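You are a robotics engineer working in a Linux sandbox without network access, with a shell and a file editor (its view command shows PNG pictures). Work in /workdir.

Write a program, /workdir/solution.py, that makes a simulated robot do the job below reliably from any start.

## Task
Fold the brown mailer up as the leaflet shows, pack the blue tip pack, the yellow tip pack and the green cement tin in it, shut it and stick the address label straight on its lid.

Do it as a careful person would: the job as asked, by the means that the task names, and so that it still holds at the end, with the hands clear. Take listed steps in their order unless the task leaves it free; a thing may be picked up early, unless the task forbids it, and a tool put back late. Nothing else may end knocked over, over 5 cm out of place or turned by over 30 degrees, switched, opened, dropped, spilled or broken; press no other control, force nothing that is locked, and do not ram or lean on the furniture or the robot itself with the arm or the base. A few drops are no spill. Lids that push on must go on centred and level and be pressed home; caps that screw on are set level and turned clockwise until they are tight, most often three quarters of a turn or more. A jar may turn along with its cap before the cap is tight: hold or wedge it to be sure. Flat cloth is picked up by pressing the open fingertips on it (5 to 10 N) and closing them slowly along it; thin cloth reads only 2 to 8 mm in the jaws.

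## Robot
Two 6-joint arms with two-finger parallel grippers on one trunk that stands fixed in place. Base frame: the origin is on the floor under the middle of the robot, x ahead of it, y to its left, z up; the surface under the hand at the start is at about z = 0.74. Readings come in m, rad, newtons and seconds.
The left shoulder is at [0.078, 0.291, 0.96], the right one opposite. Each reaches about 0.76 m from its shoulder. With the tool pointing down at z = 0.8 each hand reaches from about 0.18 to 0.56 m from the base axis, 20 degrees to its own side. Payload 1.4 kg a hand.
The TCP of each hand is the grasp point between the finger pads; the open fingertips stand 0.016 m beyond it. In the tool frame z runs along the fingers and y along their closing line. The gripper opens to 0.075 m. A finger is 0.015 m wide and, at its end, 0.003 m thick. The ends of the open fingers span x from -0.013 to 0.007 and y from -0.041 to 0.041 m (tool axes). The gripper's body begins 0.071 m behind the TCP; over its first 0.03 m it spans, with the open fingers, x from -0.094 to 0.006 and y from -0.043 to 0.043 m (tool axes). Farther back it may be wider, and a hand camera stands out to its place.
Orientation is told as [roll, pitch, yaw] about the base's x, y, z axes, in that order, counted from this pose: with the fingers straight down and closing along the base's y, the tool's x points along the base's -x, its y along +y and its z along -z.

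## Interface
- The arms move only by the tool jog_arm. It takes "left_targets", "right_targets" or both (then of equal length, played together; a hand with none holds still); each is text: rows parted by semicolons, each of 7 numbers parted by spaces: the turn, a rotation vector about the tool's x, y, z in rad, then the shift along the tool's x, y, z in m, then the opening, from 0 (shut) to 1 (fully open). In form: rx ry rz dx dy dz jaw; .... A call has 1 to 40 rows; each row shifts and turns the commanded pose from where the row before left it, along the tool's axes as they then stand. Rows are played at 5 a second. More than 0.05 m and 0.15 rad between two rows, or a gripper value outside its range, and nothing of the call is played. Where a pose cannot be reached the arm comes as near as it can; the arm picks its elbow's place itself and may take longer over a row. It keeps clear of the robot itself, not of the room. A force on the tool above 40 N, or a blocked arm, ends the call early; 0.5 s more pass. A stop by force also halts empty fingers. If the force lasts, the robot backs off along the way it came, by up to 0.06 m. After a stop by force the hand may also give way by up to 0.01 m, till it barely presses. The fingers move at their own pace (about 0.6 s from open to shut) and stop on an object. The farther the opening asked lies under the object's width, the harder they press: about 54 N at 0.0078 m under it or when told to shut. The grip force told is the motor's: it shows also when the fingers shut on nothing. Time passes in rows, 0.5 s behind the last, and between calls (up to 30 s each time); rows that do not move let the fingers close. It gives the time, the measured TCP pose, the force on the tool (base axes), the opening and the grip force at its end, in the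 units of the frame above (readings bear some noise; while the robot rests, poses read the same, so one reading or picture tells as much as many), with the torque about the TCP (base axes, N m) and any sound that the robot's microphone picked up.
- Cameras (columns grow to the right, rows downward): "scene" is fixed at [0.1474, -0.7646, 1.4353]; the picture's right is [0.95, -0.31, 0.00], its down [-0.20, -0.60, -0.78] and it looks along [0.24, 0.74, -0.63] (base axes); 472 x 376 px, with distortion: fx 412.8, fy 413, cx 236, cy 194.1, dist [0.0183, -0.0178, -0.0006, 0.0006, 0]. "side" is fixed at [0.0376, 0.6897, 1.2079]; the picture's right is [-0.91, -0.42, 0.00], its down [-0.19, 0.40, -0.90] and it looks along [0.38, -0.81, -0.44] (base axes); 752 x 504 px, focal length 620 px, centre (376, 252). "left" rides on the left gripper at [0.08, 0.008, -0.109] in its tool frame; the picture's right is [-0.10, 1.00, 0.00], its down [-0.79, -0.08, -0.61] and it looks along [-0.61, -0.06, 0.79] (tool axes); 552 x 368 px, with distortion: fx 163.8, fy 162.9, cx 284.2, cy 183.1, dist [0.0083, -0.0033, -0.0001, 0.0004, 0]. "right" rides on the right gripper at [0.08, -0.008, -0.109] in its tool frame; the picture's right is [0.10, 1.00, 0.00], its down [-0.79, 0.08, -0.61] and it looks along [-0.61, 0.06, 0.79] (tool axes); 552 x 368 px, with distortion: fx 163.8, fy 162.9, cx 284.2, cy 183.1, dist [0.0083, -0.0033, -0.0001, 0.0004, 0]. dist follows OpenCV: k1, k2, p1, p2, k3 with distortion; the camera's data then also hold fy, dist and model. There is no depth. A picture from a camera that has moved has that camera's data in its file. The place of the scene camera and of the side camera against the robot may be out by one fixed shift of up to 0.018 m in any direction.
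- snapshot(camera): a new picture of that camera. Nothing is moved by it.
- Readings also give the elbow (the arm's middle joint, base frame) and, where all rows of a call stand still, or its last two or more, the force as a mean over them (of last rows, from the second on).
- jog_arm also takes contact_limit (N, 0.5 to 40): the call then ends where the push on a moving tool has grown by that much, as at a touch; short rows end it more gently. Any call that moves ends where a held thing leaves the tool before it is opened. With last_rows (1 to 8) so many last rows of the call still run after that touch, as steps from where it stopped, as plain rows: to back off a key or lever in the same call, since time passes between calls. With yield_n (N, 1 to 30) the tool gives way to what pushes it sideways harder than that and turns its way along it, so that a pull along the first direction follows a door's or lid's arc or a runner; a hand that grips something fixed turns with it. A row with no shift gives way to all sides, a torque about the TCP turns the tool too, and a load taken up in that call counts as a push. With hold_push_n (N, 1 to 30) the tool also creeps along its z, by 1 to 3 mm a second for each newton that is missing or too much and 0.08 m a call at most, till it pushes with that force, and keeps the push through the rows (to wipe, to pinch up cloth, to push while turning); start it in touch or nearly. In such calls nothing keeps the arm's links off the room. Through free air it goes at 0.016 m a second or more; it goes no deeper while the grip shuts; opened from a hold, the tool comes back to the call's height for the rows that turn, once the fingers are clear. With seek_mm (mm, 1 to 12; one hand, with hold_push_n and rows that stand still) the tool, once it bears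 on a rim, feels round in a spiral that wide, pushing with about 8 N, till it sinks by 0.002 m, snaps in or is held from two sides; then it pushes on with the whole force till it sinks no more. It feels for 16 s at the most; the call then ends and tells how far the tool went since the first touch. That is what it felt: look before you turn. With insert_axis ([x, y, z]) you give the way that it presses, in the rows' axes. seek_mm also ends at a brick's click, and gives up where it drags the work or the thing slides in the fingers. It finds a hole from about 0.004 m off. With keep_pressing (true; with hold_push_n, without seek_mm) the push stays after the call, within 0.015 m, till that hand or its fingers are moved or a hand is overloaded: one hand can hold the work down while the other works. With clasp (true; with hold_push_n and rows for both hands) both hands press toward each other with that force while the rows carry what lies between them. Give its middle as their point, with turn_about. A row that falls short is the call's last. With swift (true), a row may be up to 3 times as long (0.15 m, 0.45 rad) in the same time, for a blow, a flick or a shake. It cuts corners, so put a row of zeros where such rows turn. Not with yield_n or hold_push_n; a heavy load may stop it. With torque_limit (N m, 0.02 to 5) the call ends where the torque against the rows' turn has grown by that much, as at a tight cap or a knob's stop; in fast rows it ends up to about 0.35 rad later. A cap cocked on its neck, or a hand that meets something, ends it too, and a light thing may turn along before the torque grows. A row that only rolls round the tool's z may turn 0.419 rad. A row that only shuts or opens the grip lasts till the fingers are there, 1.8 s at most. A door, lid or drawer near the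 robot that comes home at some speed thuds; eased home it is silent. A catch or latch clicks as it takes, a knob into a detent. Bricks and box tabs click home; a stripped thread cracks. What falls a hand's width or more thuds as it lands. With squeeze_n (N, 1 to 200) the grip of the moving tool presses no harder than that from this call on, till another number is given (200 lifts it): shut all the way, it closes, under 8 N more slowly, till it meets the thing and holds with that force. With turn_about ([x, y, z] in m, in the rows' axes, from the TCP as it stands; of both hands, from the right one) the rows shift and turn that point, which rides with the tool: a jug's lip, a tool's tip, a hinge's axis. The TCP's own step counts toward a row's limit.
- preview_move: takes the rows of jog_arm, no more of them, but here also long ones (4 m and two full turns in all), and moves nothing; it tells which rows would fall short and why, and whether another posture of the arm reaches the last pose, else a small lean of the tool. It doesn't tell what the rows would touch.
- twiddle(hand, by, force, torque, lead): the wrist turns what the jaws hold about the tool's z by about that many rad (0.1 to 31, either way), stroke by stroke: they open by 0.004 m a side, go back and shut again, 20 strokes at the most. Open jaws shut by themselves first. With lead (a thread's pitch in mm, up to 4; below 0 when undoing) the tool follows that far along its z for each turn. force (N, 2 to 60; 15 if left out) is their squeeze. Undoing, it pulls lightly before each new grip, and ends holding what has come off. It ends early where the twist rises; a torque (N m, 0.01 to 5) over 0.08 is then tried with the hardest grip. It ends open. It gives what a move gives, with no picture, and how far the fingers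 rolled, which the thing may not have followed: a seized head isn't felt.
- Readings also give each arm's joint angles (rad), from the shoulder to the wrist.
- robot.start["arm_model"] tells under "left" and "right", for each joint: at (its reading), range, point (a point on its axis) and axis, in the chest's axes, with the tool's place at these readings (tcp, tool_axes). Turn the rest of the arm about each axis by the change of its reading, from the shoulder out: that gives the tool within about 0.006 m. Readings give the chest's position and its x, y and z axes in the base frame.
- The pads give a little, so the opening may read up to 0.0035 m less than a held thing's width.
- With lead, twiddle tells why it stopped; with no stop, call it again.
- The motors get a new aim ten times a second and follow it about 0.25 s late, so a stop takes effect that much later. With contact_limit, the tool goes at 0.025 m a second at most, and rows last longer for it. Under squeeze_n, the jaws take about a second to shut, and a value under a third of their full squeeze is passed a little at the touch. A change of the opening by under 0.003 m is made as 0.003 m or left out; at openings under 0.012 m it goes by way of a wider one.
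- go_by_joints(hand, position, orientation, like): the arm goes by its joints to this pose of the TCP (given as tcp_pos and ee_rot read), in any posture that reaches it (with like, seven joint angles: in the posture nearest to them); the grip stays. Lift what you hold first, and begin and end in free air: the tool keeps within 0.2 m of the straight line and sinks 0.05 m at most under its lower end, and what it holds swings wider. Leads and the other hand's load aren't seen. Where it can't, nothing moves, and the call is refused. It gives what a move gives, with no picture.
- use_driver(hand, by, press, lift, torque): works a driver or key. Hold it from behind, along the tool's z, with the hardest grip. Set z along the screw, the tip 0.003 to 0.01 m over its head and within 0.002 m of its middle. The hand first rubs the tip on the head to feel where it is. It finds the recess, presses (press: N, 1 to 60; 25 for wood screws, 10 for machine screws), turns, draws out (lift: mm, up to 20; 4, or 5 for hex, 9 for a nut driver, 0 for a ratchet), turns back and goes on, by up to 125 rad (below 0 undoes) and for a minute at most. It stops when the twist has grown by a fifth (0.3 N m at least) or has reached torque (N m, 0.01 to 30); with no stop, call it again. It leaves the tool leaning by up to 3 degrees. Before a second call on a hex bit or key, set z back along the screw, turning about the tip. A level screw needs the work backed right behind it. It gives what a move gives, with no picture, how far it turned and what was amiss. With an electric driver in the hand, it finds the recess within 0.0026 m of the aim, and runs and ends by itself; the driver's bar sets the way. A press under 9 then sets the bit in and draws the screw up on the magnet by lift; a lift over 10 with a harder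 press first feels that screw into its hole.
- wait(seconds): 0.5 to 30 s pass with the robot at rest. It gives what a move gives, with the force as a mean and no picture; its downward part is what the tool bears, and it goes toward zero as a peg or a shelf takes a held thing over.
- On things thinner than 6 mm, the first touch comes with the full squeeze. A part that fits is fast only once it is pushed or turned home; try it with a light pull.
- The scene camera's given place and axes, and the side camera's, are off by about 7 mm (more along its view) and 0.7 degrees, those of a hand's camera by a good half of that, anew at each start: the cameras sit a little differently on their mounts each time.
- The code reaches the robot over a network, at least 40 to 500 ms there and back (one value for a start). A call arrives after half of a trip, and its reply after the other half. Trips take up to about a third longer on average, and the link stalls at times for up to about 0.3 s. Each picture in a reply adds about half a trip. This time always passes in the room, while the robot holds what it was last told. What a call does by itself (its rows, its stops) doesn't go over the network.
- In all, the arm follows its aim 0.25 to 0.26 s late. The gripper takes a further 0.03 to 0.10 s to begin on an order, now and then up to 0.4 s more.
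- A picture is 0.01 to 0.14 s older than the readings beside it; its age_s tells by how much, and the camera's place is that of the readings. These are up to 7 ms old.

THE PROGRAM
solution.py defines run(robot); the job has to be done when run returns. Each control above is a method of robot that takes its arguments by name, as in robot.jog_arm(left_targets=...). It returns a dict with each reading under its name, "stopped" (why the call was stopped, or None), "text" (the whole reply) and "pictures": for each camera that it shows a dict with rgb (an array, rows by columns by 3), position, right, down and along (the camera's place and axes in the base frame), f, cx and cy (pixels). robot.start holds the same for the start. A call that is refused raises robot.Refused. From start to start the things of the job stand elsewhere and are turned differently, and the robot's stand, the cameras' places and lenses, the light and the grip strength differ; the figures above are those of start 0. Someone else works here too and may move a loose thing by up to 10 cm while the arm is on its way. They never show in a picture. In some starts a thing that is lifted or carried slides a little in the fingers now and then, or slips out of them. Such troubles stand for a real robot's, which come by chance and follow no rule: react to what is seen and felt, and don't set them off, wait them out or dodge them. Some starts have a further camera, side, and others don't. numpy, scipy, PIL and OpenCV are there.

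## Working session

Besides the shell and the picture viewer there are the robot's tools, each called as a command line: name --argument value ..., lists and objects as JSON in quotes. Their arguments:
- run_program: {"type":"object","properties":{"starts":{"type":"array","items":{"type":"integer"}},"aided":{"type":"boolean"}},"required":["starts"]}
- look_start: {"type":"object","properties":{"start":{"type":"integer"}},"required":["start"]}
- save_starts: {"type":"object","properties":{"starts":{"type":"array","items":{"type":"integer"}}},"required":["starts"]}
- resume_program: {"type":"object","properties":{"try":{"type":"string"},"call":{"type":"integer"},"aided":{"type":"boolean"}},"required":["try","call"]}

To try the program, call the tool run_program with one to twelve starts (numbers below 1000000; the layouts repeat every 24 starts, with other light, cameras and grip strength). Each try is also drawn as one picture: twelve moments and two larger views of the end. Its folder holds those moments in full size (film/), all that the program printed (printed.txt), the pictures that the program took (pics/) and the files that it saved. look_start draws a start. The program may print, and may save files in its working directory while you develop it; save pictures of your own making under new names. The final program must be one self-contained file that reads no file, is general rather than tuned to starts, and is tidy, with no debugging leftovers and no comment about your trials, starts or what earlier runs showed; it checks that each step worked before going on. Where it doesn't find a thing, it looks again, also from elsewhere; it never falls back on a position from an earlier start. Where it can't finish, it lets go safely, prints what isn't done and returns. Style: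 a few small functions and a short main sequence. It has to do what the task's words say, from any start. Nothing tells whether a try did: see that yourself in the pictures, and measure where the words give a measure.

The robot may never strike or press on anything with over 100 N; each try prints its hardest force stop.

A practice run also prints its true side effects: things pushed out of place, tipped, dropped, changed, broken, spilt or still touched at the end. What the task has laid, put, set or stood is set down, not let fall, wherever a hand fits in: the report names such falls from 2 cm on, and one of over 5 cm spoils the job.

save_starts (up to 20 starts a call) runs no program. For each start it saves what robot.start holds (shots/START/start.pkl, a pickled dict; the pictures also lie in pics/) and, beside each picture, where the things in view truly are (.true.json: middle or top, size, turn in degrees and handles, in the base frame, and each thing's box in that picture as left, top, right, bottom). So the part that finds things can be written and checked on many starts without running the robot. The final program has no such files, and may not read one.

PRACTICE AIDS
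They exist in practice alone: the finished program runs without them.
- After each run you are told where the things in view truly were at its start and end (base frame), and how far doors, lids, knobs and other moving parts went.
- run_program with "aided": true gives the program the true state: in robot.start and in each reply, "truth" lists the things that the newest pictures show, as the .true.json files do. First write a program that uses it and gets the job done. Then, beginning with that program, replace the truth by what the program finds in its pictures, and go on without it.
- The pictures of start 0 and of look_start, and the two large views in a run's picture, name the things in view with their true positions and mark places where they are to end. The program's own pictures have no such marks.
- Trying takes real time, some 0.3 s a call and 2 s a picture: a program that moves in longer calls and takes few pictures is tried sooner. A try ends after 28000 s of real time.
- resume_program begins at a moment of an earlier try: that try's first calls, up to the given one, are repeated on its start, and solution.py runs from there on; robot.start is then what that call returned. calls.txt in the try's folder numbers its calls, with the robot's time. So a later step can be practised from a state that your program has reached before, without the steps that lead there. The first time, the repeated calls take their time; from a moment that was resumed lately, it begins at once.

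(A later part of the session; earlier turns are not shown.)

```bash
cd /workdir; cat src/e_move.py src/e_watch.py
```

```text
# ---------------------------------------------------------------- moving

NONE = np.zeros(3)
DOWN = np.diag([-1., 1, -1])
HEEL, TOE, PALM = TIP + .006 * U, TIP - .006 * U, np.array([.006, 0, -.057])
OTHER = {'left': 'right', 'right': 'left'}
FINGERS = np.flatnonzero(HAND[:, 2] > -.045)
TIPS = np.flatnonzero(HAND[:, 2] > -.01)
Option = namedtuple('Option', 'index grade cost true told margins')


class Failed(Exception):
    """A step did not work out."""


class Aim:
    """Where a point of a hand is to be in the mailer's frame, and the force it is to exert there.
    With finger -1 or 1, the point rides on that finger."""

    def __init__(self, p, R, jaw=0., force=NONE, point=TIP, finger=0):
        self.p, self.R, self.jaw, self.force = np.array(p, float), R, jaw, np.array(force, float)
        self.point, self.finger = point, finger

    @property
    def spot(self):
        return self.point + V * self.finger * self.jaw / 2

    @property
    def tcp(self):
        return self.p - self.R @ self.spot

    def but(self, **changes):
        return Aim(**{**vars(self), **changes})

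    def by(self, shift, **changes):
        return self.but(p=self.p + shift, **changes)

    def on(self, point, finger=0):
        """The same pose, told by another point of the hand."""
        same = self.but(point=point, finger=finger)
        return same.by(self.tcp - same.tcp)

    def moved(self, R, t):
        return self.but(p=R @ self.p + t, R=R @ self.R, force=R @ self.force)

    def turned(self, point, axis, degrees):
        R = turn(axis, degrees)
        return self.moved(R, point - R @ point)

    def toward(self, end, step, push):
        """Aims on the straight way to another one, at most a step and a change of force apart."""
        start = self.on(end.point, end.finger)
        spin = log(start.R.T @ end.R)
        n = int(max(norm(end.p - start.p) / step, norm(spin) / .1, norm(end.force - start.force) / push,
                    abs(end.jaw - start.jaw) / .02) - 1e-6) + 1
        return [Aim(start.p + (end.p - start.p) * k, start.R @ exp(spin * k), start.jaw + (end.jaw - start.jaw) * k,
                    start.force + (end.force - start.force) * k, end.point, end.finger) for k in np.arange(1, n + 1) / n]


def stepped(start, way):
    """The poses from a start along a way, each within one row of the one before."""
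    poses = [start]
    for p, R, jaw in way:
        p0, R0, _ = poses[-1]
        spin = log(R0.T @ R)
        n = int(max(norm(p - p0) / .048, norm(spin) / .145)) + 1
        poses += [(p0 + (p - p0) * k, R0 @ exp(spin * k), jaw) for k in np.arange(1, n + 1) / n]
    return poses


def row(before, after):
    (p0, R0, _), (p, R, jaw) = before, after
    return ' '.join(f'{x:.6f}' for x in (*log(R0.T @ R), *(p - p0) @ R0, min(jaw / OPEN, 1)))


def graded(margins, ample):
    """A score for margins: the worst one counts most, and none counts beyond what is ample."""
    share = np.minimum(margins / ample, 1)
    return share.min(-1) + .1 * share.mean(-1)


class Mover:
    """Drives the soft arms. It needs arms, pose (the mailer's frame), angles and blocks."""
    AMPLE = np.array([.2, .01, .01, .01, .02])

    def __init__(self, robot):
        self.robot, self.last, self.clicks = robot, robot.start, 0
        self.command, self.goal, self.wanted, self.loads = {}, {}, {}, {}

    def joints(self, hand):
        return np.array(self.last[hand + '_joint angles'])[JOINTS]

    def measured(self, hand):
        """The tool's pose as it is read, and the opening last asked for."""
        R = Rotation.from_euler('xyz', self.last[hand + '_ee_rot']).as_matrix() @ DOWN
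        return np.array(self.last[hand + '_tcp_pos']), R, self.goal[hand].jaw if hand in self.goal else OPEN

    def resume(self):
        """Takes the commands up from where the hands are."""
        for hand in HANDS:
            self.command[hand], self.wanted[hand] = self.measured(hand), self.joints(hand)
            self.goal[hand] = Aim(*self.arms[hand].true(self.joints(hand))[:2], self.command[hand][2], point=NONE)

    def aim(self, hand):
        """The hand's last aim."""
        R, t = self.pose
        return self.goal[hand].moved(R.T, -R.T @ t)

    def felt(self, hand):
        """The last aim as it came true: where the hand has got to and what force it exerts."""
        arm, goal, q = self.arms[hand], self.goal[hand], self.joints(hand)
        give = arm.effort(np.tile(q, (3, 1)), np.eye(3), goal.spot).T / (GAIN * FRICTION)[:, None]
        force = goal.force + np.linalg.lstsq(give, (self.wanted[hand] - q) / FRICTION, rcond=None)[0]
        tcp, R = arm.true(q, arm.effort(q, force, goal.spot))[:2]
        return goal.but(p=tcp + R @ goal.spot, R=R, force=force).moved(self.pose[0].T, -self.pose[0].T @ self.pose[1])

    def solve(self, hand, aims):
        """Readings and joint torques for aims."""
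        R, t = self.pose
        tcp, axes_, force, spot = (np.array([getattr(a, k) for a in aims]) for k in ('tcp', 'R', 'force', 'spot'))
        q, effort = self.arms[hand].readings(tcp @ R.T + t, R @ axes_, force @ R.T, spot)
        return q, effort * bearable(effort)[:, None]

    def holding(self, hand):
        return self.goal[hand].force[2] < -12

    def width(self, hand):
        return self.last[hand + '_width']

    def move(self, step=.02, push=6, squeeze=None, brace=False, **ways):
        """Takes one hand or both along straight lines through their aims.
        With brace, the hand that holds the mailer down pushes back as hard as the other one pushes."""
        paths, plans = {}, {}
        for hand, way in ways.items():
            paths[hand] = aims = [self.aim(hand)]
            for end in way if isinstance(way, list) else [way]:
                aims += aims[-1].toward(end, step, push)
            if brace and self.holding(OTHER[hand]):
                hold = self.aim(OTHER[hand])
                paths[OTHER[hand]] = [hold.but(force=[*-.8 * a.force[:2], hold.force[2]]) for a in aims]
        for hand, aims in paths.items():
            q, effort = self.solve(hand, aims)
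            if self.arms[hand].slack(q[1:]).min() < -.25:
                raise Failed(f'the {hand} hand cannot reach')
            rub, commands = np.zeros(6), []
            for change, command in zip(np.diff(q, axis=0), (q + effort / GAIN)[1:]):
                rub = np.where(abs(change) > 5e-4 if hand in ways else False, np.sign(change) * FRICTION, rub)
                commands.append(command + rub)
            plans[hand] = commands, [a.jaw for a in aims[1:]], q[-1], aims[-1]
        self.play(plans, **{'squeeze_n': squeeze} if squeeze else {})

    def shove(self, hand, force):
        """Raises a hand's push for a moment beyond what its arm may keep up."""
        aim = self.aim(hand)
        R, t = self.pose
        q, lasting = (x[0] for x in self.solve(hand, [aim]))
        peak = self.arms[hand].effort(q, R @ unit(aim.force) * force, aim.spot)
        commands = [q + effort / GAIN for effort in (peak, peak, lasting)]
        self.play({hand: (commands, [aim.jaw] * 3, q, aim)})

    def play(self, plans, **limits):
        """Sends joint commands as poses of the tool."""
        ways = {}
        for hand, (commands, jaws, self.wanted[hand], end) in plans.items():
            arm, self.goal[hand] = self.arms[hand], end.moved(*self.pose)
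            commands = np.clip(commands, np.maximum(arm.low + .005, [-9, -9, CRANK + .05, -9, -9, -9]), arm.high - .005)
            ways[hand] = list(zip(*arm.chain(commands)[:2], jaws))
        while ways:
            ways = self.send(ways, limits)

    def send(self, ways, limits):
        """Makes one call, and gives what is left of the ways. Card that slides out of the jaws only interrupts them."""
        ways = {hand: stepped(self.command[hand], way) for hand, way in ways.items()}
        count = max(map(len, ways.values()))
        ways = {hand: (way + way[-1:] * count)[:count] for hand, way in ways.items()}
        self.last = self.robot.jog_arm(**{hand + '_targets': ';'.join(map(row, way, way[1:41])) for hand, way in ways.items()}, **limits)
        self.clicks += self.last['text'].count('click')
        trouble = self.last['stopped'] or ('out of reach' if 'out of reach' in self.last['text'] else '')
        slipped = re.search(r'row (\d+).*left the tool', trouble)
        if slipped and not self.loads:
            rest = {hand: ways[hand][int(slipped[1]):] if hand in ways else [self.command[hand]] for hand in HANDS}
            self.command = {hand: self.measured(hand) for hand in HANDS}
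            return rest
        if trouble:
            self.resume()
            raise Failed(f'a move was cut short: {trouble}')
        self.command.update({hand: way[:41][-1] for hand, way in ways.items()})
        return {hand: way[41:] for hand, way in ways.items() if count > 41}

    def follow(self, hand, at, marks, limit=10, steer=.5):
        """Tracks the aims at(mark) of a fold, and learns on the way how hard the card resists."""
        ahead = lambda m: unit(at(m + .5).p - at(m - .5).p)
        along, across = 0, NONE
        for before, mark in zip(marks, marks[1:]):
            self.move(**{hand: [at(m).but(force=at(m).force + along * ahead(m) + across) for m in ((before + mark) / 2, mark)]},
                      brace=True)
            extra = self.felt(hand).force - at(mark).force
            self.trace('step', hand, mark)
            if norm(extra) > limit:
                raise Failed('the card is jammed')
            along = extra @ ahead(mark)
            across = steer * (extra - along * ahead(mark))

    # ---- finding room for the hands

    def margins(self, hand, q, jaws, states, touch=()):
        """For readings [..., step, joint]: the margins to joint ends, table, stand, card and other things."""
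        R, t = self.pose
        centres, radii = self.arms[hand].balls(q, jaws)
        local, n = (centres - t) @ R, len(HAND)
        card = np.full(q.shape[:-1], 1.)
        for k, state in enumerate(states):
            step = k if len(states) > 1 else slice(None)
            for name, gaps in card_gaps(local[..., step, :, :], radii, {**self.angles, **state}).items():
                card[..., step] = np.minimum(card[..., step], np.delete(gaps, FINGERS if name in touch else [], -1).min(-1))
        things = np.min([(block.gaps(centres) - radii).min(-1) for name, block in self.blocks().items() if name not in touch], 0)
        return np.stack([self.arms[hand].slack(q), np.delete(centres[..., 2] - radii, TIPS, -1).min(-1) - TABLE,
                         (np.maximum(centres[..., :n, 0] - .17, centres[..., :n, 2] - .85) - radii[:n]).min(-1),
                         card, things], -1)

    def rank(self, hand, options, states, touch=(), keep=12):
        """The best of some options, each a cost and a list of aims: score, aims, true and commanded spheres."""
        arm, (costs, ways) = self.arms[hand], zip(*options)
        q, effort = (x.reshape(len(ways), -1, 6) for x in self.solve(hand, [a for way in ways for a in way]))
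        able = np.flatnonzero(np.minimum(arm.slack(q), arm.slack(q + effort / GAIN) + .1).min(1) > 0)
        if not len(able):
            raise Failed(f'the {hand} hand cannot reach')
        jaws = np.array([[a.jaw for a in way] for way in ways])
        steps = np.arange(max(len(states), q.shape[1])) % q.shape[1]
        margins = self.margins(hand, q[able][:, steps], jaws[able][:, steps], states, touch).min(1)
        grades, costs = graded(margins, self.AMPLE), np.array(costs)[able]
        return [Option(k, grades[i], costs[i], arm.balls(q[k], jaws[k]), arm.balls((q + effort / GAIN)[k], OPEN), margins[i])
                for i in np.argsort(costs - grades)[:keep] for k in [able[i]]]

    def pair(self, first, second):
        """The indices of the two ranked options, one for each hand, that go best together."""
        def score(a, b, gap=1.):
            return min(a.grade, b.grade, 1.1 * (gap - .015) / .025) + .1 * (a.grade + b.grade) - a.cost - b.cost
        best = -np.inf, None, None
        for a, b in sorted(product(first, second), key=lambda both: -score(*both))[:8000]:
            if score(a, b) <= best[0]:
                break
            gap = gap_between(a.told, b.told).min()
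            if score(a, b, gap) > best[0]:
                best = max(best, (score(a, b, min(gap, gap_between(a.true, b.true).min())), a, b), key=lambda found: found[0])
        a, b = best[1:]
        self.trace('pair', a, b)
        return a.index, b.index

    def travel(self, hand, aim):
        """Takes a hand through free air to an aim, by the joints and around what is in the way. It leans if it cannot reach."""
        arm, other, (R, t) = self.arms[hand], OTHER[hand], self.pose
        across = np.cross(aim.p + (t - arm.foot) @ R, Z)
        aims = [aim.turned(aim.p, across, lean).but(force=NONE) for lean in range(0, 25, 3)]
        ends = self.solve(hand, aims)[0]
        choice = np.minimum(arm.slack(ends), -.02).argmax()
        start, end, aim = self.wanted[hand], ends[choice], aims[choice]
        if arm.slack(end) < -.15:
            raise Failed(f'the {hand} hand cannot reach')
        blocked = [self.arms[other].balls(q, OPEN) for q in (self.joints(other), self.arms[other].joints(*self.command[other][:2]))]
        random, share = np.random.default_rng(0), np.linspace(0, 1, 7)[:, None]
        for count, spread in (1, 0), (40, .3), (150, .6):
            vias = start + (end - start) * np.array([[.3], [.7]]) + spread * np.array([.6, .7, .7, 1, 1, 1]) * (
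                random.normal(size=(count, 1, 6)) + .4 * random.normal(size=(count, 2, 6)))
            nodes = np.concatenate([np.tile(start, (count, 1, 1)), vias, np.tile(end, (count, 1, 1))], 1)
            q = (nodes[:, :-1, None] + np.diff(nodes, axis=1)[:, :, None] * share).reshape(count, -1, 6)
            balls = arm.balls(q, OPEN)
            gap = np.minimum(*(gap_between(balls, b) for b in blocked)) - .01
            low = (balls[0][..., 2] - balls[1]).min(-1) - TABLE
            margins = np.dstack([self.margins(hand, q, aim.jaw, [{}]), gap, low])
            ample = np.array([.1, .03, .02, .03, .04, .03, .035])
            tips = balls[0][..., :1, :]
            need = np.minimum(*(margins[0, k] + .1 * norm(tips - tips[0, k], axis=-1) for k in (0, -1)))
            need = np.minimum(need, ample * [0, 1, 1, 1, 1, 1, 1])
            lack = np.maximum((need - margins) / np.maximum(need, ample / 3), .1).max(1)
            best = (lack.max(1) + .03 * abs(np.diff(nodes, axis=1)).max(2).sum(1)).argmin()
            if lack[best].max() < .2:
                break
        self.trace('travel', hand, count, lack[best], margins[best])
        commands = [q for a, b in zip(nodes[best], nodes[best, 1:]) for q in np.linspace(a, b, int(abs(b - a).max() / .11) + 2)[1:]]
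        jaws = np.where(np.arange(len(commands)) < len(commands) // 3, self.goal[hand].jaw, aim.jaw)
        self.play({hand: (commands, jaws, end, aim)})


# ---------------------------------------------------------------- keeping track

SLOTS = {'left': slice(0, 18), 'right': slice(18, 36), 'scene': slice(36, 42), 'side': slice(42, 48)}
POSE, BENDS = slice(48, 51), slice(51, 67)
ARM_DOUBT = np.r_[rad([.35, .35, .4, 2.5, 1.3, 1.2]), .01, .003, .003, rad([.1, .3, .1]), [.004] * 3, rad([.3] * 3)]
ARM_BIAS = np.eye(18)[10] * rad(-.85)
CAMERA_DOUBT = np.r_[[.015] * 3, rad([.8] * 3)]


def placed(x, y, yaw):
    return turn(Z, yaw), np.array([x, y, TABLE])


def separation(a, b):
    return norm((a - b) * [1, 1, rad(.17)], axis=-1)


class Watcher(Mover):
    """Keeps one estimate, with its covariance, of the errors of arms and cameras and of the mailer's place and creases."""

    def __init__(self, robot):
        super().__init__(robot)
        self.state, self.things, self.locked, self.depth = np.zeros(BENDS.stop), {}, {}, .69
        self.arms = {hand: Arm(robot.start['arm_model'][hand], np.array(robot.start['chest position']), self.state[SLOTS[hand]])
                     for hand in HANDS}
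        self.fixed = [name for name in ('scene', 'side') if name in robot.start['pictures']]
        self.forget()
        self.resume()

    def forget(self):
        """Sets the estimate back to a flat blank somewhere in front of the robot."""
        self.angles = dict.fromkeys(CREASES, 0.)
        self.state[:] = np.r_[ARM_BIAS, ARM_BIAS, np.zeros(12), .4, 0, -90, np.zeros(len(CREASES))]
        self.cov = np.diag(np.r_[ARM_DOUBT, ARM_DOUBT, CAMERA_DOUBT, CAMERA_DOUBT, .02, .02, 4, np.ones(len(CREASES))] ** 2)

    @property
    def pose(self):
        return placed(*self.state[POSE])

    def blocks(self):
        """What the hands must keep off: the things found, and all that stands behind the work and beyond the feeder."""
        if LABEL not in self.things:
            return {'unknown': Block(np.array([.6, 0, TABLE]), 0, (.9, 2, .17))}
        label = self.things[LABEL]
        return {**self.things, 'feeder': feeder_under(label), 'leaflet': Block(np.array([self.depth + .2, -.4, TABLE]), 0, (.4, 1.3, .7)),
                'tools': Block(np.array([.6, label.centre[1] - .55, TABLE]), 0, (.9, .8, .18))}

    def view(self, name):
        """A new picture of a camera."""
        picture, rider = self.robot.snapshot(camera=name)['pictures'][name], ()
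        if name in HANDS:
            force, spot = self.pose[0] @ self.felt(name).force, self.goal[name].spot
            rider = self.arms[name], self.joints(name), self.arms[name].effort(self.joints(name), force, spot) * self.goal[name].force.any()
        view = View(name, picture, self.state[SLOTS[name]], *rider)
        view.mask(*map(np.concatenate, zip(*(self.arms[h].balls(self.joints(h), self.width(h)) for h in HANDS))))
        return view

    def rows(self, view, solid):
        """The rim points of a view, and how they move across the rim with the state and with the camera's jitter."""
        panels, points, out = view.rim(solid)
        pixels, normals, pulls = view.across(points, out)
        by_state, by_jitter = np.zeros((len(points), len(self.state))), -np.c_[pulls, np.cross(points - view.position, pulls)]
        by_state[:, SLOTS[view.name]] = by_jitter @ view.errors
        by_state[:, POSE] = np.c_[pulls[:, :2], rad(np.cross(points - self.pose[1], pulls)[:, 2])]
        by_state[:, BENDS] = solid.leverage(panels, points, pulls)
        return pixels, normals, norm(pulls, axis=1), by_state, by_jitter

    def refine(self, views, reaches=(2, 1, .5, .2, 0)):
        """Draws the estimate to the card's edges in the pictures. Gives the share of the edges that it has met."""
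        self.state[BENDS] = [self.angles[name] for name in CREASES]
        prior, n = self.state.copy(), len(self.state)
        information = block_diag(np.linalg.inv(self.cov), *(np.diag(view.wobble ** -2) for view in views))
        for view in views:
            view.errors = view.sensitivity()
        for reach in reaches:
            solid, parts = Solid(self.pose, self.angles), []
            for k, view in enumerate(views):
                pixels, normals, zoom, by_state, by_jitter = self.rows(view, solid)
                if len(pixels):
                    noise = np.hypot(.35, .0005 * zoom)
                    window = np.clip(reach * np.sqrt(dot(by_state @ self.cov, by_state)), 1.5 + 2 * noise, 30)
                    parts.append((np.c_[by_state, np.kron(np.eye(len(views))[k], by_jitter)], view.card_edges(pixels, normals, window),
                                  np.minimum(zoom / 1000, 1) / 3 / np.maximum(noise, window / 8) ** 2, np.maximum(noise, window / 4), noise))
            if not parts:
                return 0
            J, gaps, weights, scales, noise = map(np.concatenate, zip(*parts))
            met = np.isfinite(gaps)
            step, known, left = robust_fit(J[met], gaps[met], weights[met], scales[met], information,
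                                           np.r_[prior - self.state, -np.ravel([view.jitter for view in views])])
            self.state += step[:n]
            self.angles.update(zip(CREASES, self.state[BENDS]))
            for view, change in zip(views, step[n:].reshape(-1, 6)):
                view.jitter += change
                view.locate()
        self.cov = np.linalg.inv(known)[:n, :n]
        self.trace('count', len(gaps))
        return (abs(left) < 2.5 * noise[met]).sum() / max(len(gaps), 30)

    def unsettle(self, shift, spin, **bends):
        """Forgets the creases' old doubts, and allows for a slide of the mailer."""
        self.cov[BENDS], self.cov[:, BENDS] = 0, 0
        self.angles.update(self.locked)
        bends.update(dict.fromkeys(self.locked, .3))
        self.cov[BENDS, BENDS] = np.diag([bends.get(name, np.clip(abs(self.angles[name]) / 4, .7, 2.5)) ** 2 for name in CREASES])
        self.cov[POSE, POSE] += np.diag([shift, shift, spin]) ** 2

    def overlap(self, views, place=None, **angles):
        solid = Solid(self.pose if place is None else placed(*place), {**self.angles, **angles})
        return sum(view.overlap(solid) for view in views)

    def sight_fingers(self, views):
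        """Places a hand's camera against its own open fingers, as these pictures show them."""
        view = views[0]
        tcp, T = view.arm.true(view.q)[:2]
        H = np.zeros((3, len(self.state)))
        H[:, SLOTS[view.name]][:, 12:] = -np.c_[np.eye(3), np.cross(np.eye(3), (tcp - view.position) @ T).T]
        gain = self.cov @ H.T @ np.linalg.inv(H @ self.cov @ H.T + np.eye(3) * .0006 ** 2)
        self.state += gain @ np.median([view.finger_shift() for view in views], 0)
        self.cov -= gain @ H @ self.cov
        for view in views:
            view.locate()

    def scan(self, views, spans):
        """Sets each of some creases to the angle within its span that suits the pictures best."""
        for name, span in spans.items():
            marks, expected = steps(*span, 5), self.angles[name]
            scores = [self.overlap(views, **{name: a}) - 2 * np.sqrt(abs(a - expected)) for a in (expected, *marks)]
            self.angles[name] = (expected, *marks)[np.argmax(scores)]

    def search(self, views, spins=(-20, 0, 20)):
        """Finds the mailer anew, around the place where it was thought to be."""
        seeds = self.state[POSE] + list(product((-.07, 0, .07), (-.07, 0, .07), spins))
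        seeds = sorted(seeds, key=partial(self.overlap, views))[-3:]
        place = max((climb(partial(self.overlap, views), seed, [.03, .03, 10], 4) for seed in seeds), key=lambda found: found[1])[0]
        self.state[POSE] = place
        self.unsettle(.006, 2)

    def look(self, *names, spans=None):
        """Brings the estimate up to date with new pictures; if they do not fit, with all fixed cameras and then by a search.
        Gives how far the mailer was from its expected place."""
        prior, found = deepcopy((self.state, self.cov, self.angles)), []
        for effort in range(3):
            self.state[:], self.cov, self.angles = deepcopy(prior)
            if effort < 2:
                views = [self.view(name) for name in dict.fromkeys([*names, *self.fixed * effort])]
            else:
                self.search(views)
            self.scan(views, spans or {})
            self.unsettle(.004, 1.5, **dict.fromkeys(spans or {}, 5))
            found.append((self.refine(views), deepcopy((self.state, self.cov, self.angles))))
            if found[-1][0] > .65:
                break
        met, estimate = max(found, key=lambda fit: fit[0])
        self.state[:], self.cov, self.angles = estimate if met > .4 else prior
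        if met < .7:
            self.state[:POSE.start], self.cov = prior[0][:POSE.start], prior[1]
        self.trace('look', views, met)
        if met <= .4:
            raise Failed('the mailer is not to be made out')
        return separation(self.state[POSE], prior[0][POSE])

    def spot(self, name, views):
        """A thing's rough place, from the pictures laid out on a level plane through it; None if it does not show."""
        thing, cell = Block(Z * (TABLE + (FEEDER[2] if name == LABEL else SIZES[name][2] * .7)), 0, (*SIZES[name][:2], 1)), .003
        xs, ys = np.arange(.1, .9, cell), np.arange(*(-.65, -.05) if name == LABEL else (-.25, .6), cell)
        ground = xs[:, None, None] * U + ys[:, None] * V + thing.centre
        layers = np.array([sample(view.strength(name), view.project(ground)) for view in views])
        seen = np.isfinite(layers).sum(0)
        plan = np.nansum(layers, 0) / np.maximum(seen, 1)
        plan = np.where(seen > 0, plan, np.median(plan[seen > 0]) if seen.any() else 0).astype(np.float32)
        patch = np.arange(-35, 36)[:, None, None] * cell * U + np.arange(-35, 36)[:, None] * cell * V + thing.centre
        found = []
        for yaw in range(-140, -39, 5) if name == LABEL else [0] if name == TIN else range(0, 180, 10):
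            gap = thing._replace(yaw=yaw).gaps(patch)
            rim, rest = abs(gap + .002) < .005, ((gap > .012) & (gap < .022)) | ((gap < -.014) & (name != TIN))
            if name == LABEL:
                rim, rest = gap < 0, (gap > .003) & (feeder_under(thing._replace(yaw=yaw)).gaps(patch - Z * .03) < 0)
            scores = cv2.filter2D(plan, -1, (rim / rim.sum() - rest / rest.sum()).astype(np.float32))
            i, j = np.unravel_index(scores.argmax(), scores.shape)
            found.append((scores[i, j], xs[i], ys[j], yaw))
        score, *place = max(found)
        self.trace('spot', name, score)
        return place if score > (.35 if name == LABEL else .15) else None

    def find(self, name, views, near=None):
        """Finds a thing in the pictures; a view from near by has the last word on its place."""
        place = self.spot(name, views)
        if place is None:
            raise Failed(f'the {name} is not to be seen')
        thing = Block(Z * (TABLE + (FEEDER[2] if name == LABEL else SIZES[name][2] / 2)), 0, SIZES[name])
        for width, chosen in (.005, views), (.0025, views), (.0015, [near] if near else views):
            place = matched(name, chosen, lambda p: thing.moved(*p).corners(), place, [1, 1, 1000 * (name != TIN)], width)[0]
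        self.things[name] = thing.moved(*place)
        self.trace('found', name)
```

```bash
cd /workdir; cat src/f_hand.py src/g_place.py
```

```text
# ---------------------------------------------------------------- handling

SURVEY = [(.38, .12, .91, 15, -25, 0), (.43, .16, .87, 35, -35, 30), (.49, .06, .88, 18, 0, 40), (.36, -.04, .87, 10, 0, 90),
          (.33, .07, .88, 0, 0, -30), (.4, .03, .87, 8, 0, -90), (.47, -.06, .87, 30, 10, -40), (.36, .05, .87, 38, 30, -20)]
LOOKOUTS = [(.36, .3, .95, 35, 0, 0), (.25, .25, .95, 0, 0, 60), (.45, .2, .97, 50, 20, 0)]
LENS, FOCUS = np.array([.08, 0, -.109]), np.array([.01, 0, .1])
Load = namedtuple('Load', 'grip low high')


def pointing(out, tilt, roll):
    """Tool axes with the fingers tilted from straight down toward a level direction; unrolled, the camera is behind them."""
    return axes(out * np.sin(rad(tilt)) - Z * np.cos(rad(tilt)), -out) @ turn(Z, roll)


class Handler(Watcher):
    """Moves that all steps share."""

    def hover(self, hand, x, y, z, tilt, swing=0, roll=0, jaw=OPEN):
        """Travels to a place given for the left hand, or to its mirror image for the right one."""
        (R, t), arm = self.pose, self.arms[hand]
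        place = np.array([x, y * arm.side, z])
        out = turn(Z, swing * arm.side) @ unit((place - arm.foot) * [1, 1, 0])
        self.travel(hand, Aim(place, pointing(out, tilt, roll * arm.side), jaw).moved(R.T, -R.T @ t))

    def leave(self, hand):
        """Takes a pressing hand off its work."""
        if self.goal[hand].force.any():
            slack = self.aim(hand).but(force=NONE)
            self.move(**{hand: [slack, slack.by(Z * .01), slack.by(unit(Z - slack.R[:, 2]) * .05)]})

    def park(self, *hands):
        """Puts hands up on their own sides."""
        for hand in hands:
            self.leave(hand)
            if norm(self.goal[hand].tcp - [.3, .3 * self.arms[hand].side, .97]) > .03:
                self.hover(hand, .3, .3, .97, 17, jaw=self.goal[hand].jaw)

    def approach(self, hand, aim, look=True):
        """Travels to an aim, once the other hand has made room for it, and sees that the mailer is still there."""
        other = OTHER[hand]
        there = self.arms[hand].balls(self.solve(hand, [aim])[0][0], aim.jaw)
        busy = self.goal[other].force.any() or self.goal[other].jaw == 0
        if not busy and gap_between(there, self.arms[other].balls(self.joints(other), OPEN)) < .04:
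            self.park(other)
        self.leave(hand)
        self.travel(hand, aim)
        if look and self.look(hand) > .018:
            raise Failed('the mailer has moved')

    def touch_down(self, hand, aim, push=6, look=True):
        """Comes down gently on an aim, and presses."""
        self.approach(hand, aim.by(Z * .045), look)
        self.move(**{hand: [aim.by(Z * h, force=NONE) for h in (.008, .004, .001, -.001)] + [aim.but(force=aim.force * Z)]}, push=push)

    def grasped(self, hand, low=.0008, high=.005):
        self.trace('pinch', hand)
        if not low < self.width(hand) < high:
            raise Failed(f'the {hand} hand missed its grip')

    def pinch(self, hand, aim, way=None, high=.005):
        """Comes in along the fingers, or from another way, and shuts them on card."""
        aim = aim.on(TIP).but(force=NONE, jaw=.03)
        self.approach(hand, aim.by(-aim.R[:, 2] * .055 if way is None else way))
        self.move(**{hand: [aim, aim.but(jaw=0)]}, step=.012, squeeze=200)
        self.grasped(hand, high=high)

    def let_go(self, hand, jaw=.03, back=.055, up=0.):
        aim = self.felt(hand).on(TIP).but(force=NONE)
        self.move(**{hand: [aim, aim.but(jaw=jaw), aim.by(Z * up - aim.R[:, 2] * back, jaw=jaw)]})

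    def steady(self, hand):
        """Sees that a hand that holds the mailer has not slipped off it."""
        self.trace('steady', hand)
        if self.felt(hand).p[2] < self.aim(hand).p[2] - .01:
            raise Failed(f'the {hand} hand has slipped off')

    def carries(self, hand):
        """Whether a hand still has the thing that it took."""
        if hand in self.loads and not self.loads[hand].low < self.width(hand) < self.loads[hand].high:
            self.unload(hand)
        return hand in self.loads

    def unload(self, hand):
        del self.loads[hand]
        self.arms[hand].load = np.zeros((0, 4))

    def back_off(self):
        """Frees the hands from whatever they touch but do not carry, and parks them."""
        for hand in sorted(HANDS, key=self.holding):
            with suppress(Failed):
                if self.carries(hand):
                    self.move(**{hand: self.felt(hand).by(Z * .04, force=NONE)})
                elif self.felt(hand).tcp[2] < .21:
                    self.let_go(hand, np.clip(self.width(hand) + .01, .025, OPEN))
        for hand in sorted(HANDS, key=lambda hand: -self.felt(hand).tcp[2]):
            with suppress(Failed):
                self.park(hand)

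    def put_back(self):
        """Sets what the hands still carry down where they took it."""
        for hand in filter(self.carries, HANDS):
            grip = self.loads[hand].grip.moved(self.pose[0].T, -self.pose[0].T @ self.pose[1])
            with suppress(Failed):
                self.approach(hand, grip.by(Z * .05), look=False)
                self.move(**{hand: grip}, step=.008)
                self.unload(hand)
        self.back_off()

    def stands(self, hand, spots, brace=NONE, height=CARD):
        """Ways for a hand to press the mailer down with both fingertips, each as hard as the soft arm may."""
        arm, (R, t) = self.arms[hand], self.pose
        costs, aims = [], []
        for (cost, spot), tilt, swing, flip in product(spots, (12, 28, 42), range(-120, 121, 30), (0, 180)):
            out = turn(Z, swing) @ unit(((t - arm.foot) @ R + [*spot, 0]) * [1, 1, 0])
            costs.append(cost)
            aims.append(Aim([*spot, height], pointing(out, tilt, flip), .03, brace - 25 * Z, TOE if flip else HEEL))
        q = self.solve(hand, aims)[0]
        forces = np.maximum(25 * np.minimum(*(bearable(arm.effort(q, R @ f - 25 * Z)) for f in (NONE, 1.3 * brace))), 13)
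        slacks = arm.slack(self.solve(hand, [aim.by(Z * .05) for aim in aims])[0])
        return [(cost + (25 - f) / 40, [aim.but(force=brace - f * Z)])
                for cost, aim, f, slack in zip(costs, aims, forces, slacks) if slack > 0]

    def team(self, hand, options, states, touch, spots, brace=NONE):
        """Picks one of the options for a hand's work, and has the other hand hold the mailer down for it."""
        other = OTHER[hand]
        work = self.rank(hand, options, states, touch, keep=40)
        stands = self.stands(other, spots, brace)
        held = self.aim(other).but(force=brace + self.aim(other).force * Z)
        if self.holding(other):
            stands += [(cost - .25, [held]) for cost, spot in spots if norm(held.p[:2] - spot) < .015]
        choice, stand = self.pair(work, self.rank(other, stands, states, keep=400))
        if stands[stand][1][0] is not held:
            self.leave(hand)
            self.touch_down(other, stands[stand][1][0])
        return choice

    def pick(self, hand, options, states, touch, later=None):
        """Picks one of the options for a hand's work next to the other hand, which may go to a later aim meanwhile."""
        beside = [self.aim(OTHER[hand])] + [later or self.aim(OTHER[hand])] * (len(options[0][1]) - 1)
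        other = self.rank(OTHER[hand], [(0, beside)], [{}])[0]._replace(grade=1.1)
        return self.pair(self.rank(hand, options, states, touch, keep=40), [other])[0]

    def watch(self, hand, point, normal):
        """Takes a picture of a face from near by, as squarely as the hand can get at it."""
        arm, (R, t) = self.arms[hand], self.pose
        out, options = unit((point + (t - arm.foot) @ R) * [1, 1, 0]), []
        for tilt, swing, roll in product((5, 15, 25, 35, 45), (-30, 0, 30), range(-120, 121, 30)):
            aim = Aim(point, pointing(turn(Z, swing) @ out, tilt, roll), OPEN, point=FOCUS)
            options.append((1 + unit(aim.R @ (FOCUS - LENS)) @ normal, [aim]))
        self.approach(hand, options[self.pick(hand, options, [{}], [])][1][0], look=False)
        return self.view(hand)

    def check(self, name, expected, least, **spans):
        """Looks whether a crease that has just been bent has stayed so."""
        self.angles[name] = expected
        self.look(*HANDS, 'scene', spans={**spans, name: (0, expected + 20)})
        if self.angles[name] < least:
            raise Failed(f'the {name} has not stayed up')

    def persist(self, step, *creases, tries=4):
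        """Runs a step. If it fails, the hands back off, look at the creases in question and try again."""
        for self.attempt in range(tries):
            try:
                return step()
            except Failed as trouble:
                if self.attempt == tries - 1:
                    raise
                print(f'Trying again, as {trouble}.')
            self.back_off()
            for _ in range(2):
                with suppress(Failed):
                    self.look(*HANDS, *self.fixed, spans={name: (0, 110) for name in creases if name not in self.locked})

    def calibrate(self):
        """Finds the flat blank, and learns the errors of arms and cameras from pictures of it."""
        self.forget()
        views = [self.view(name) for name in (*HANDS, *self.fixed)]
        self.search(views, range(-180, 180, 30))
        self.state[POSE][2] = (self.state[POSE][2] + 270) % 360 - 270
        self.unsettle(.02, 4)
        for hand in HANDS:
            self.park(OTHER[hand])
            for place in SURVEY:
                self.hover(hand, *place)
                views.append(self.view(hand))
            self.sight_fingers([view for view in views if view.name == hand])
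        self.park('right')
        met = self.refine(views, (2, 1.5, 1, .5, .25, .1, 0, 0))
        self.trace('look', views, met)
        if met < .8:
            raise Failed('the flat mailer is not to be made out')

    def locate(self, name):
        """Finds a thing with all cameras, if need be from other places."""
        hand = 'right' if name == LABEL else 'left'
        for place in LOOKOUTS:
            with suppress(Failed):
                return self.find(name, [self.view(camera) for camera in (hand, *self.fixed)])
            self.hover(hand, *place)
        self.find(name, [self.view(hand)])

    def sight(self, hand, name):
        """Looks at a thing from near by, and sees that it is still where it was."""
        before, view = self.things[name], self.view(hand)
        self.find(name, [view, self.view('scene')], view)
        if norm(self.things[name].centre - before.centre) > .02:
            raise Failed(f'the {name} has moved')

    def place_of(self, name):
        """A thing's middle and turn in the mailer's frame."""
        (R, t), thing = self.pose, self.things[name]
        return (thing.centre - t) @ R, thing.yaw - self.state[POSE][2]


# ---------------------------------------------------------------- making room

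MIDWAY = np.array([.405, -.01, -90])
FLOOR = np.array([(u, v, 0) for u, v in product((-.04, 0, .04), np.arange(-.05, .28, .04))])
FINGER_ROOM = [('front', (.17, -.09, 0)), ('front', (.13, -.135, 0))] + [
    (f'{side} {name}', (s * u, v, z)) for side, s in SIDES.items() for name, u, v, z in
    [('outer', .275, -.015, 0), ('outer', .275, .015, 0), ('back ear', .173, .09, 0), ('back ear', .215, .095, .06), ('wing', .23, 0, .07)]]
HANDLES = [(0, 'outer', .135, 0), (0, 'back ear', .118, .09), (0, 'front ear', .118, -.09), (.2, 'base', .07, 0), (.25, 'back', .07, .09)]


def leaning(tilt, yaw=0):
    """Tool axes with the jaws level and the fingers pointing down and ahead."""
    return turn(Z, yaw) @ turn(U, tilt) @ axes(-Z, -V)


def laid_at(places, points):
    """Points of the mailer when it lies at some places."""
    return np.concatenate([points @ R.T + t for R, t in starmap(placed, places)])


def lack(room, need):
    return max(1 - room / need, 0)


class Placer(Handler):
    def shift(self, name, goal, square=False):
        """Slides an item to a place with two fingertips on its top; with square, it is turned to lie fore and aft."""
        def ways():
            (centre, yaw), (R, t) = self.place_of(name), self.pose
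            out = unit((centre - (self.arms['left'].foot - t) @ R) * [1, 1, 0])
            heading, spin = deg(np.arctan2(-out[0], out[1])), (-yaw % 180 - 90) * (square and name != TIN)
            start, end = (p * [1, 1, 0] - .008 * out + Z * SIZES[name][2] for p in (centre, (goal - t) @ R))
            pull = 2 * unit(end - start) - 5 * Z
            return [(tilt / 300 + abs(swing) / 200 + (1 - share) * abs(spin) / 200,
                     [Aim(start, leaning(tilt, heading + swing), .022, pull, HEEL),
                      Aim(end, leaning(min(tilt, 25) if square else tilt, heading + swing + share * spin), .022, pull, HEEL)])
                    for tilt, swing, share in product((5, 20, 35, 45, 50, 55), (-30, -15, 0, 15, 30), (1, .5, 0))]
        best = self.rank('left', ways(), [{}], [name, 'leaflet'])[0]
        self.trace('pair', best, best)
        self.approach('left', ways()[best.index][1][0].by(Z * .045), look=False)
        self.sight('left', name)
        start, end = ways()[best.index][1]
        self.move(left=[start.by(Z * h, force=NONE) for h in (.008, .004, .001)] + [start.but(force=-5 * Z), start, end], step=.015, push=3)
        self.leave('left')
        self.things[name] = self.things[name].moved(*goal[:2], self.things[name].yaw)
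        self.locate(name)

    def carried_to(self, aim, place):
        """Aims that ride with the mailer from where it lies to a place."""
        R, t = self.pose
        return [aim.moved(R.T @ T, (s - t) @ R) for T, s in starmap(placed, np.linspace(self.state[POSE], place, 4))]

    def slide(self, place):
        """Drags the mailer to a place with the fingertips of both hands on its lid if it is shut, else on its flat parts."""
        flat, options = [name for name, (R, _) in fold(self.angles).items() if R[2, 2] > .997], {}
        for hand, s in SIDES.items():
            if 'lid' in self.locked:
                stands = self.stands(hand, [(0, (s * .072, v)) for v in (-.025, 0, .025)], height=LID)
            else:
                stands = self.stands(hand, [(cost, (s * u, v)) for cost, name, u, v in HANDLES if name in flat or f'{hand} {name}' in flat])
            options[hand] = [(cost, self.carried_to(aim.but(force=-7 * Z), place)[::3]) for cost, (aim,) in stands]
        chosen = self.pair(*(self.rank(hand, options[hand], [{}], ['lid'], keep=60) for hand in HANDS))
        aims = {hand: options[hand][k][1][0] for hand, k in zip(HANDS, chosen)}
        for hand in HANDS:
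            self.touch_down(hand, aims[hand], push=3)
        ways = {hand: self.carried_to(aim, place) for hand, aim in aims.items()}
        self.move(step=.01, push=3, **{hand: [b.but(force=b.force + 3 * unit(b.p - a.p)) for a, b in zip(way, way[1:])] + way[-1:]
                                       for hand, way in ways.items()})
        self.move(**{hand: way[-1].by((way[-1].p - self.felt(hand).p) * [1, 1, 0]) for hand, way in ways.items()})
        self.state[POSE] = place
        for hand in HANDS:
            self.leave(hand)
        self.unsettle(.006, 2)
        self.look(*HANDS, 'scene')

    def take_wall(self, hand):
        """Takes a finished side wall between the fingers."""
        grip = Aim([SIDES[hand] * .095, -.01, .05], leaning(29))
        self.pinch(hand, grip, high=.016)
        return grip

    def take_ear(self, hand):
        """Pinches an ear that stands on the flat back wall."""
        grips = [Aim([SIDES[hand] * .095, .092, .028], leaning(tilt), force=-1.5 * Z) for tilt in range(10, 31, 5)]
        grip = grips[self.pick(hand, [(k / 50, [grip]) for k, grip in enumerate(grips)], [{}], [hand + ' back ear'])]
        self.pinch(hand, grip)
        return grip

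    def tow(self, place):
        """Draws the mailer to a place by a finished side wall, or else by an ear."""
        hand = 'left' if self.state[POSE][1] > place[1] and ('left outer' in self.locked or not self.locked) else 'right'
        self.park(OTHER[hand])
        self.move(**{hand: self.carried_to((self.take_wall if self.locked else self.take_ear)(hand), place)}, step=.01)
        self.state[POSE] = place
        self.let_go(hand, back=.08)
        self.unsettle(.006, 2)
        self.look(hand, 'scene')

    def bring(self, place):
        """Moves the mailer toward a place, by at most a moderate turn."""
        way = place - self.state[POSE]
        standing = 'lid' not in self.locked and min(self.angles['left outer'], self.angles['right outer']) > 20
        (self.tow if standing else self.slide)(self.state[POSE] + way / np.ceil(abs(way[2]) / 32 + .01))

    def shape(self):
        """Points all over the mailer as it is folded now, and points where the fingers will still need room."""
        solid = Solid((np.eye(3), NONE), self.angles)
        rim = apply(solid.turns[RIM_PANEL], RIM_POINT) + solid.shifts[RIM_PANEL]
        floor = FLOOR[FLOOR[:, 1] < (1 if self.angles['back'] < 30 else .05)]
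        return np.vstack([rim[::2], floor]), np.array([point for name, point in FINGER_ROOM if self.angles[name] < 30])

    def crowding(self, places, sheet, fingers):
        """What it costs to move the mailer through some places and to work on it at the last one; also the items in the way."""
        points = np.vstack([laid_at(places, sheet), laid_at(places[-1:], fingers)])
        room, feeder = {name: self.things[name].gaps(points).min() for name in ITEMS}, self.blocks()['feeder'].gaps(points)
        blocking = [name for name in ITEMS if room[name] < .003 and name not in self.stuck]
        cost = sum(.3 if name in blocking else .04 * lack(room[name], .015) + 40 * max(-room[name], 0) for name in ITEMS)
        cost += lack(feeder.min(), .01) + .5 * lack(feeder[-len(fingers):].min(), .045)
        cost += 20 * (max(points[:, 0].max() - self.depth, 0) + max(self.edge - .03 - points[:, 0].min(), 0))
        return cost, blocking

    def plan(self, fuss, sheet, fingers):
        """Chooses the working place, and the places on the way there. Gives also the items that have to make way."""
        def awkward(home):
            room = laid_at([home], fingers)
            return (fuss * abs(home - MIDWAY) @ [1, 1, .005]
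                    + 50 * (max(self.edge - room[:, 0].min(), 0) + max(room[:, 1].max() - self.brink, 0)))

        def swept(path):
            return np.vstack([np.linspace(a, b, 8) for a, b in zip([here, *path], path)])
        here, crowding = self.state[POSE].copy(), partial(self.crowding, sheet=sheet, fingers=fingers)
        homes = np.array(list(product(np.arange(.395, .466, .01), np.arange(-.12, .091, .01), range(-100, -79, 5))))
        homes = sorted(homes, key=lambda home: awkward(home) + crowding([home])[0])[:12]
        detours = list(product((-.03, 0, .03), (-.06, -.03, 0, .03), (-10, 0, 10)))
        paths = [path for home in homes for path in [[home]] + [[(here + home) / 2 + detour, home] for detour in detours]]
        path = min(paths, key=lambda path: awkward(path[-1]) + crowding(swept(path))[0] + .04 * len(path)
                   + .5 * separation(np.array([here, *path[:-1]]), np.array(path)).sum())
        return path, swept(path), crowding(swept(path))[1]

    def refuges(self, name, needed, near, square=False):
        """The places near another one to which an item can be slid, clear of some points; the best comes first."""
        def cost(goal):
            way = [item.moved(*p) for p in np.linspace([*item.centre[:2], yaw], [*goal[:2], 0 if square else yaw], 6)[1:]]
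            corners = way[-1].corners()
            return (norm(goal - near) + lack(way[-1].gaps(needed).min(), .015) + .3 * lack(way[-1].gaps(others).min(), .025)
                    + lack(min(block.gaps(np.vstack([lying, others])).min() for block in way) + .01, .012)
                    + 50 * (max(self.edge - corners[:, 0].min(), 0) + max(corners[:, 1].max() - self.brink, 0) + max(goal[0] - self.depth, 0)))
        item, lying = self.things[name], laid_at([self.state[POSE]], self.shape()[0])
        yaw = (item.yaw + 90) % 180 - 90
        others = np.vstack([thing.corners() for other, thing in self.things.items() if other != name])
        goals = near + [(dx, dy, 0) for dx, dy in product(np.arange(-.15, .151, .015), repeat=2)]
        costs = np.array([cost(goal) for goal in goals])
        return list(goals[costs.argsort()][:(costs < .7).sum()])

    def survey(self):
        """Finds the things, and notes how far the table and the free room are known to reach."""
        for name in (LABEL, *ITEMS):
            self.locate(name)
        sheet = laid_at([self.state[POSE]], self.shape()[0])
        points = np.vstack([sheet, *(self.things[name].corners() for name in ITEMS)])
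        self.edge, self.brink = points[:, 0].min() - .002, points[:, 1].max() + .02
        self.depth = max(self.depth, sheet[:, 0].max())

    def lay_out(self, fuss=2.5):
        """Slides the mailer to a working place where both hands get at it, and the items out of its way.
        The more fuss, the more trouble is taken for the very best place."""
        self.stuck, self.fuss, (sheet, fingers) = set(), fuss, self.shape()
        for _ in range(10):
            path, places, blocking = self.plan(fuss, sheet, fingers)
            self.trace('plan', np.round(path, 3), blocking)
            self.home, needed = path[-1], np.vstack([laid_at(places[::-2], sheet), laid_at(path[-1:], fingers)])
            goals = blocking and self.refuges(blocking[0], needed, self.things[blocking[0]].centre)
            if goals:
                self.shift(blocking[0], goals[0])
            elif blocking:
                self.stuck.add(blocking[0])
            elif separation(self.state[POSE], self.home) > .012:
                self.bring(path[0])
            else:
                return
        raise Failed('there is no room for the mailer')

    def settle(self, play=.025):
        """Brings the mailer back if it is off its working place; after a mishap, the items are looked for again."""
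        if self.locked:
            for _ in range(4):
                if separation(self.state[POSE], self.home) > play:
                    self.bring(self.home)
        elif self.attempt or separation(self.state[POSE], self.home) > play:
            for name in ITEMS:
                self.locate(name)
            if separation(self.state[POSE], self.home) > play or self.crowding([self.state[POSE]], *self.shape())[1]:
                self.lay_out(self.fuss)
```

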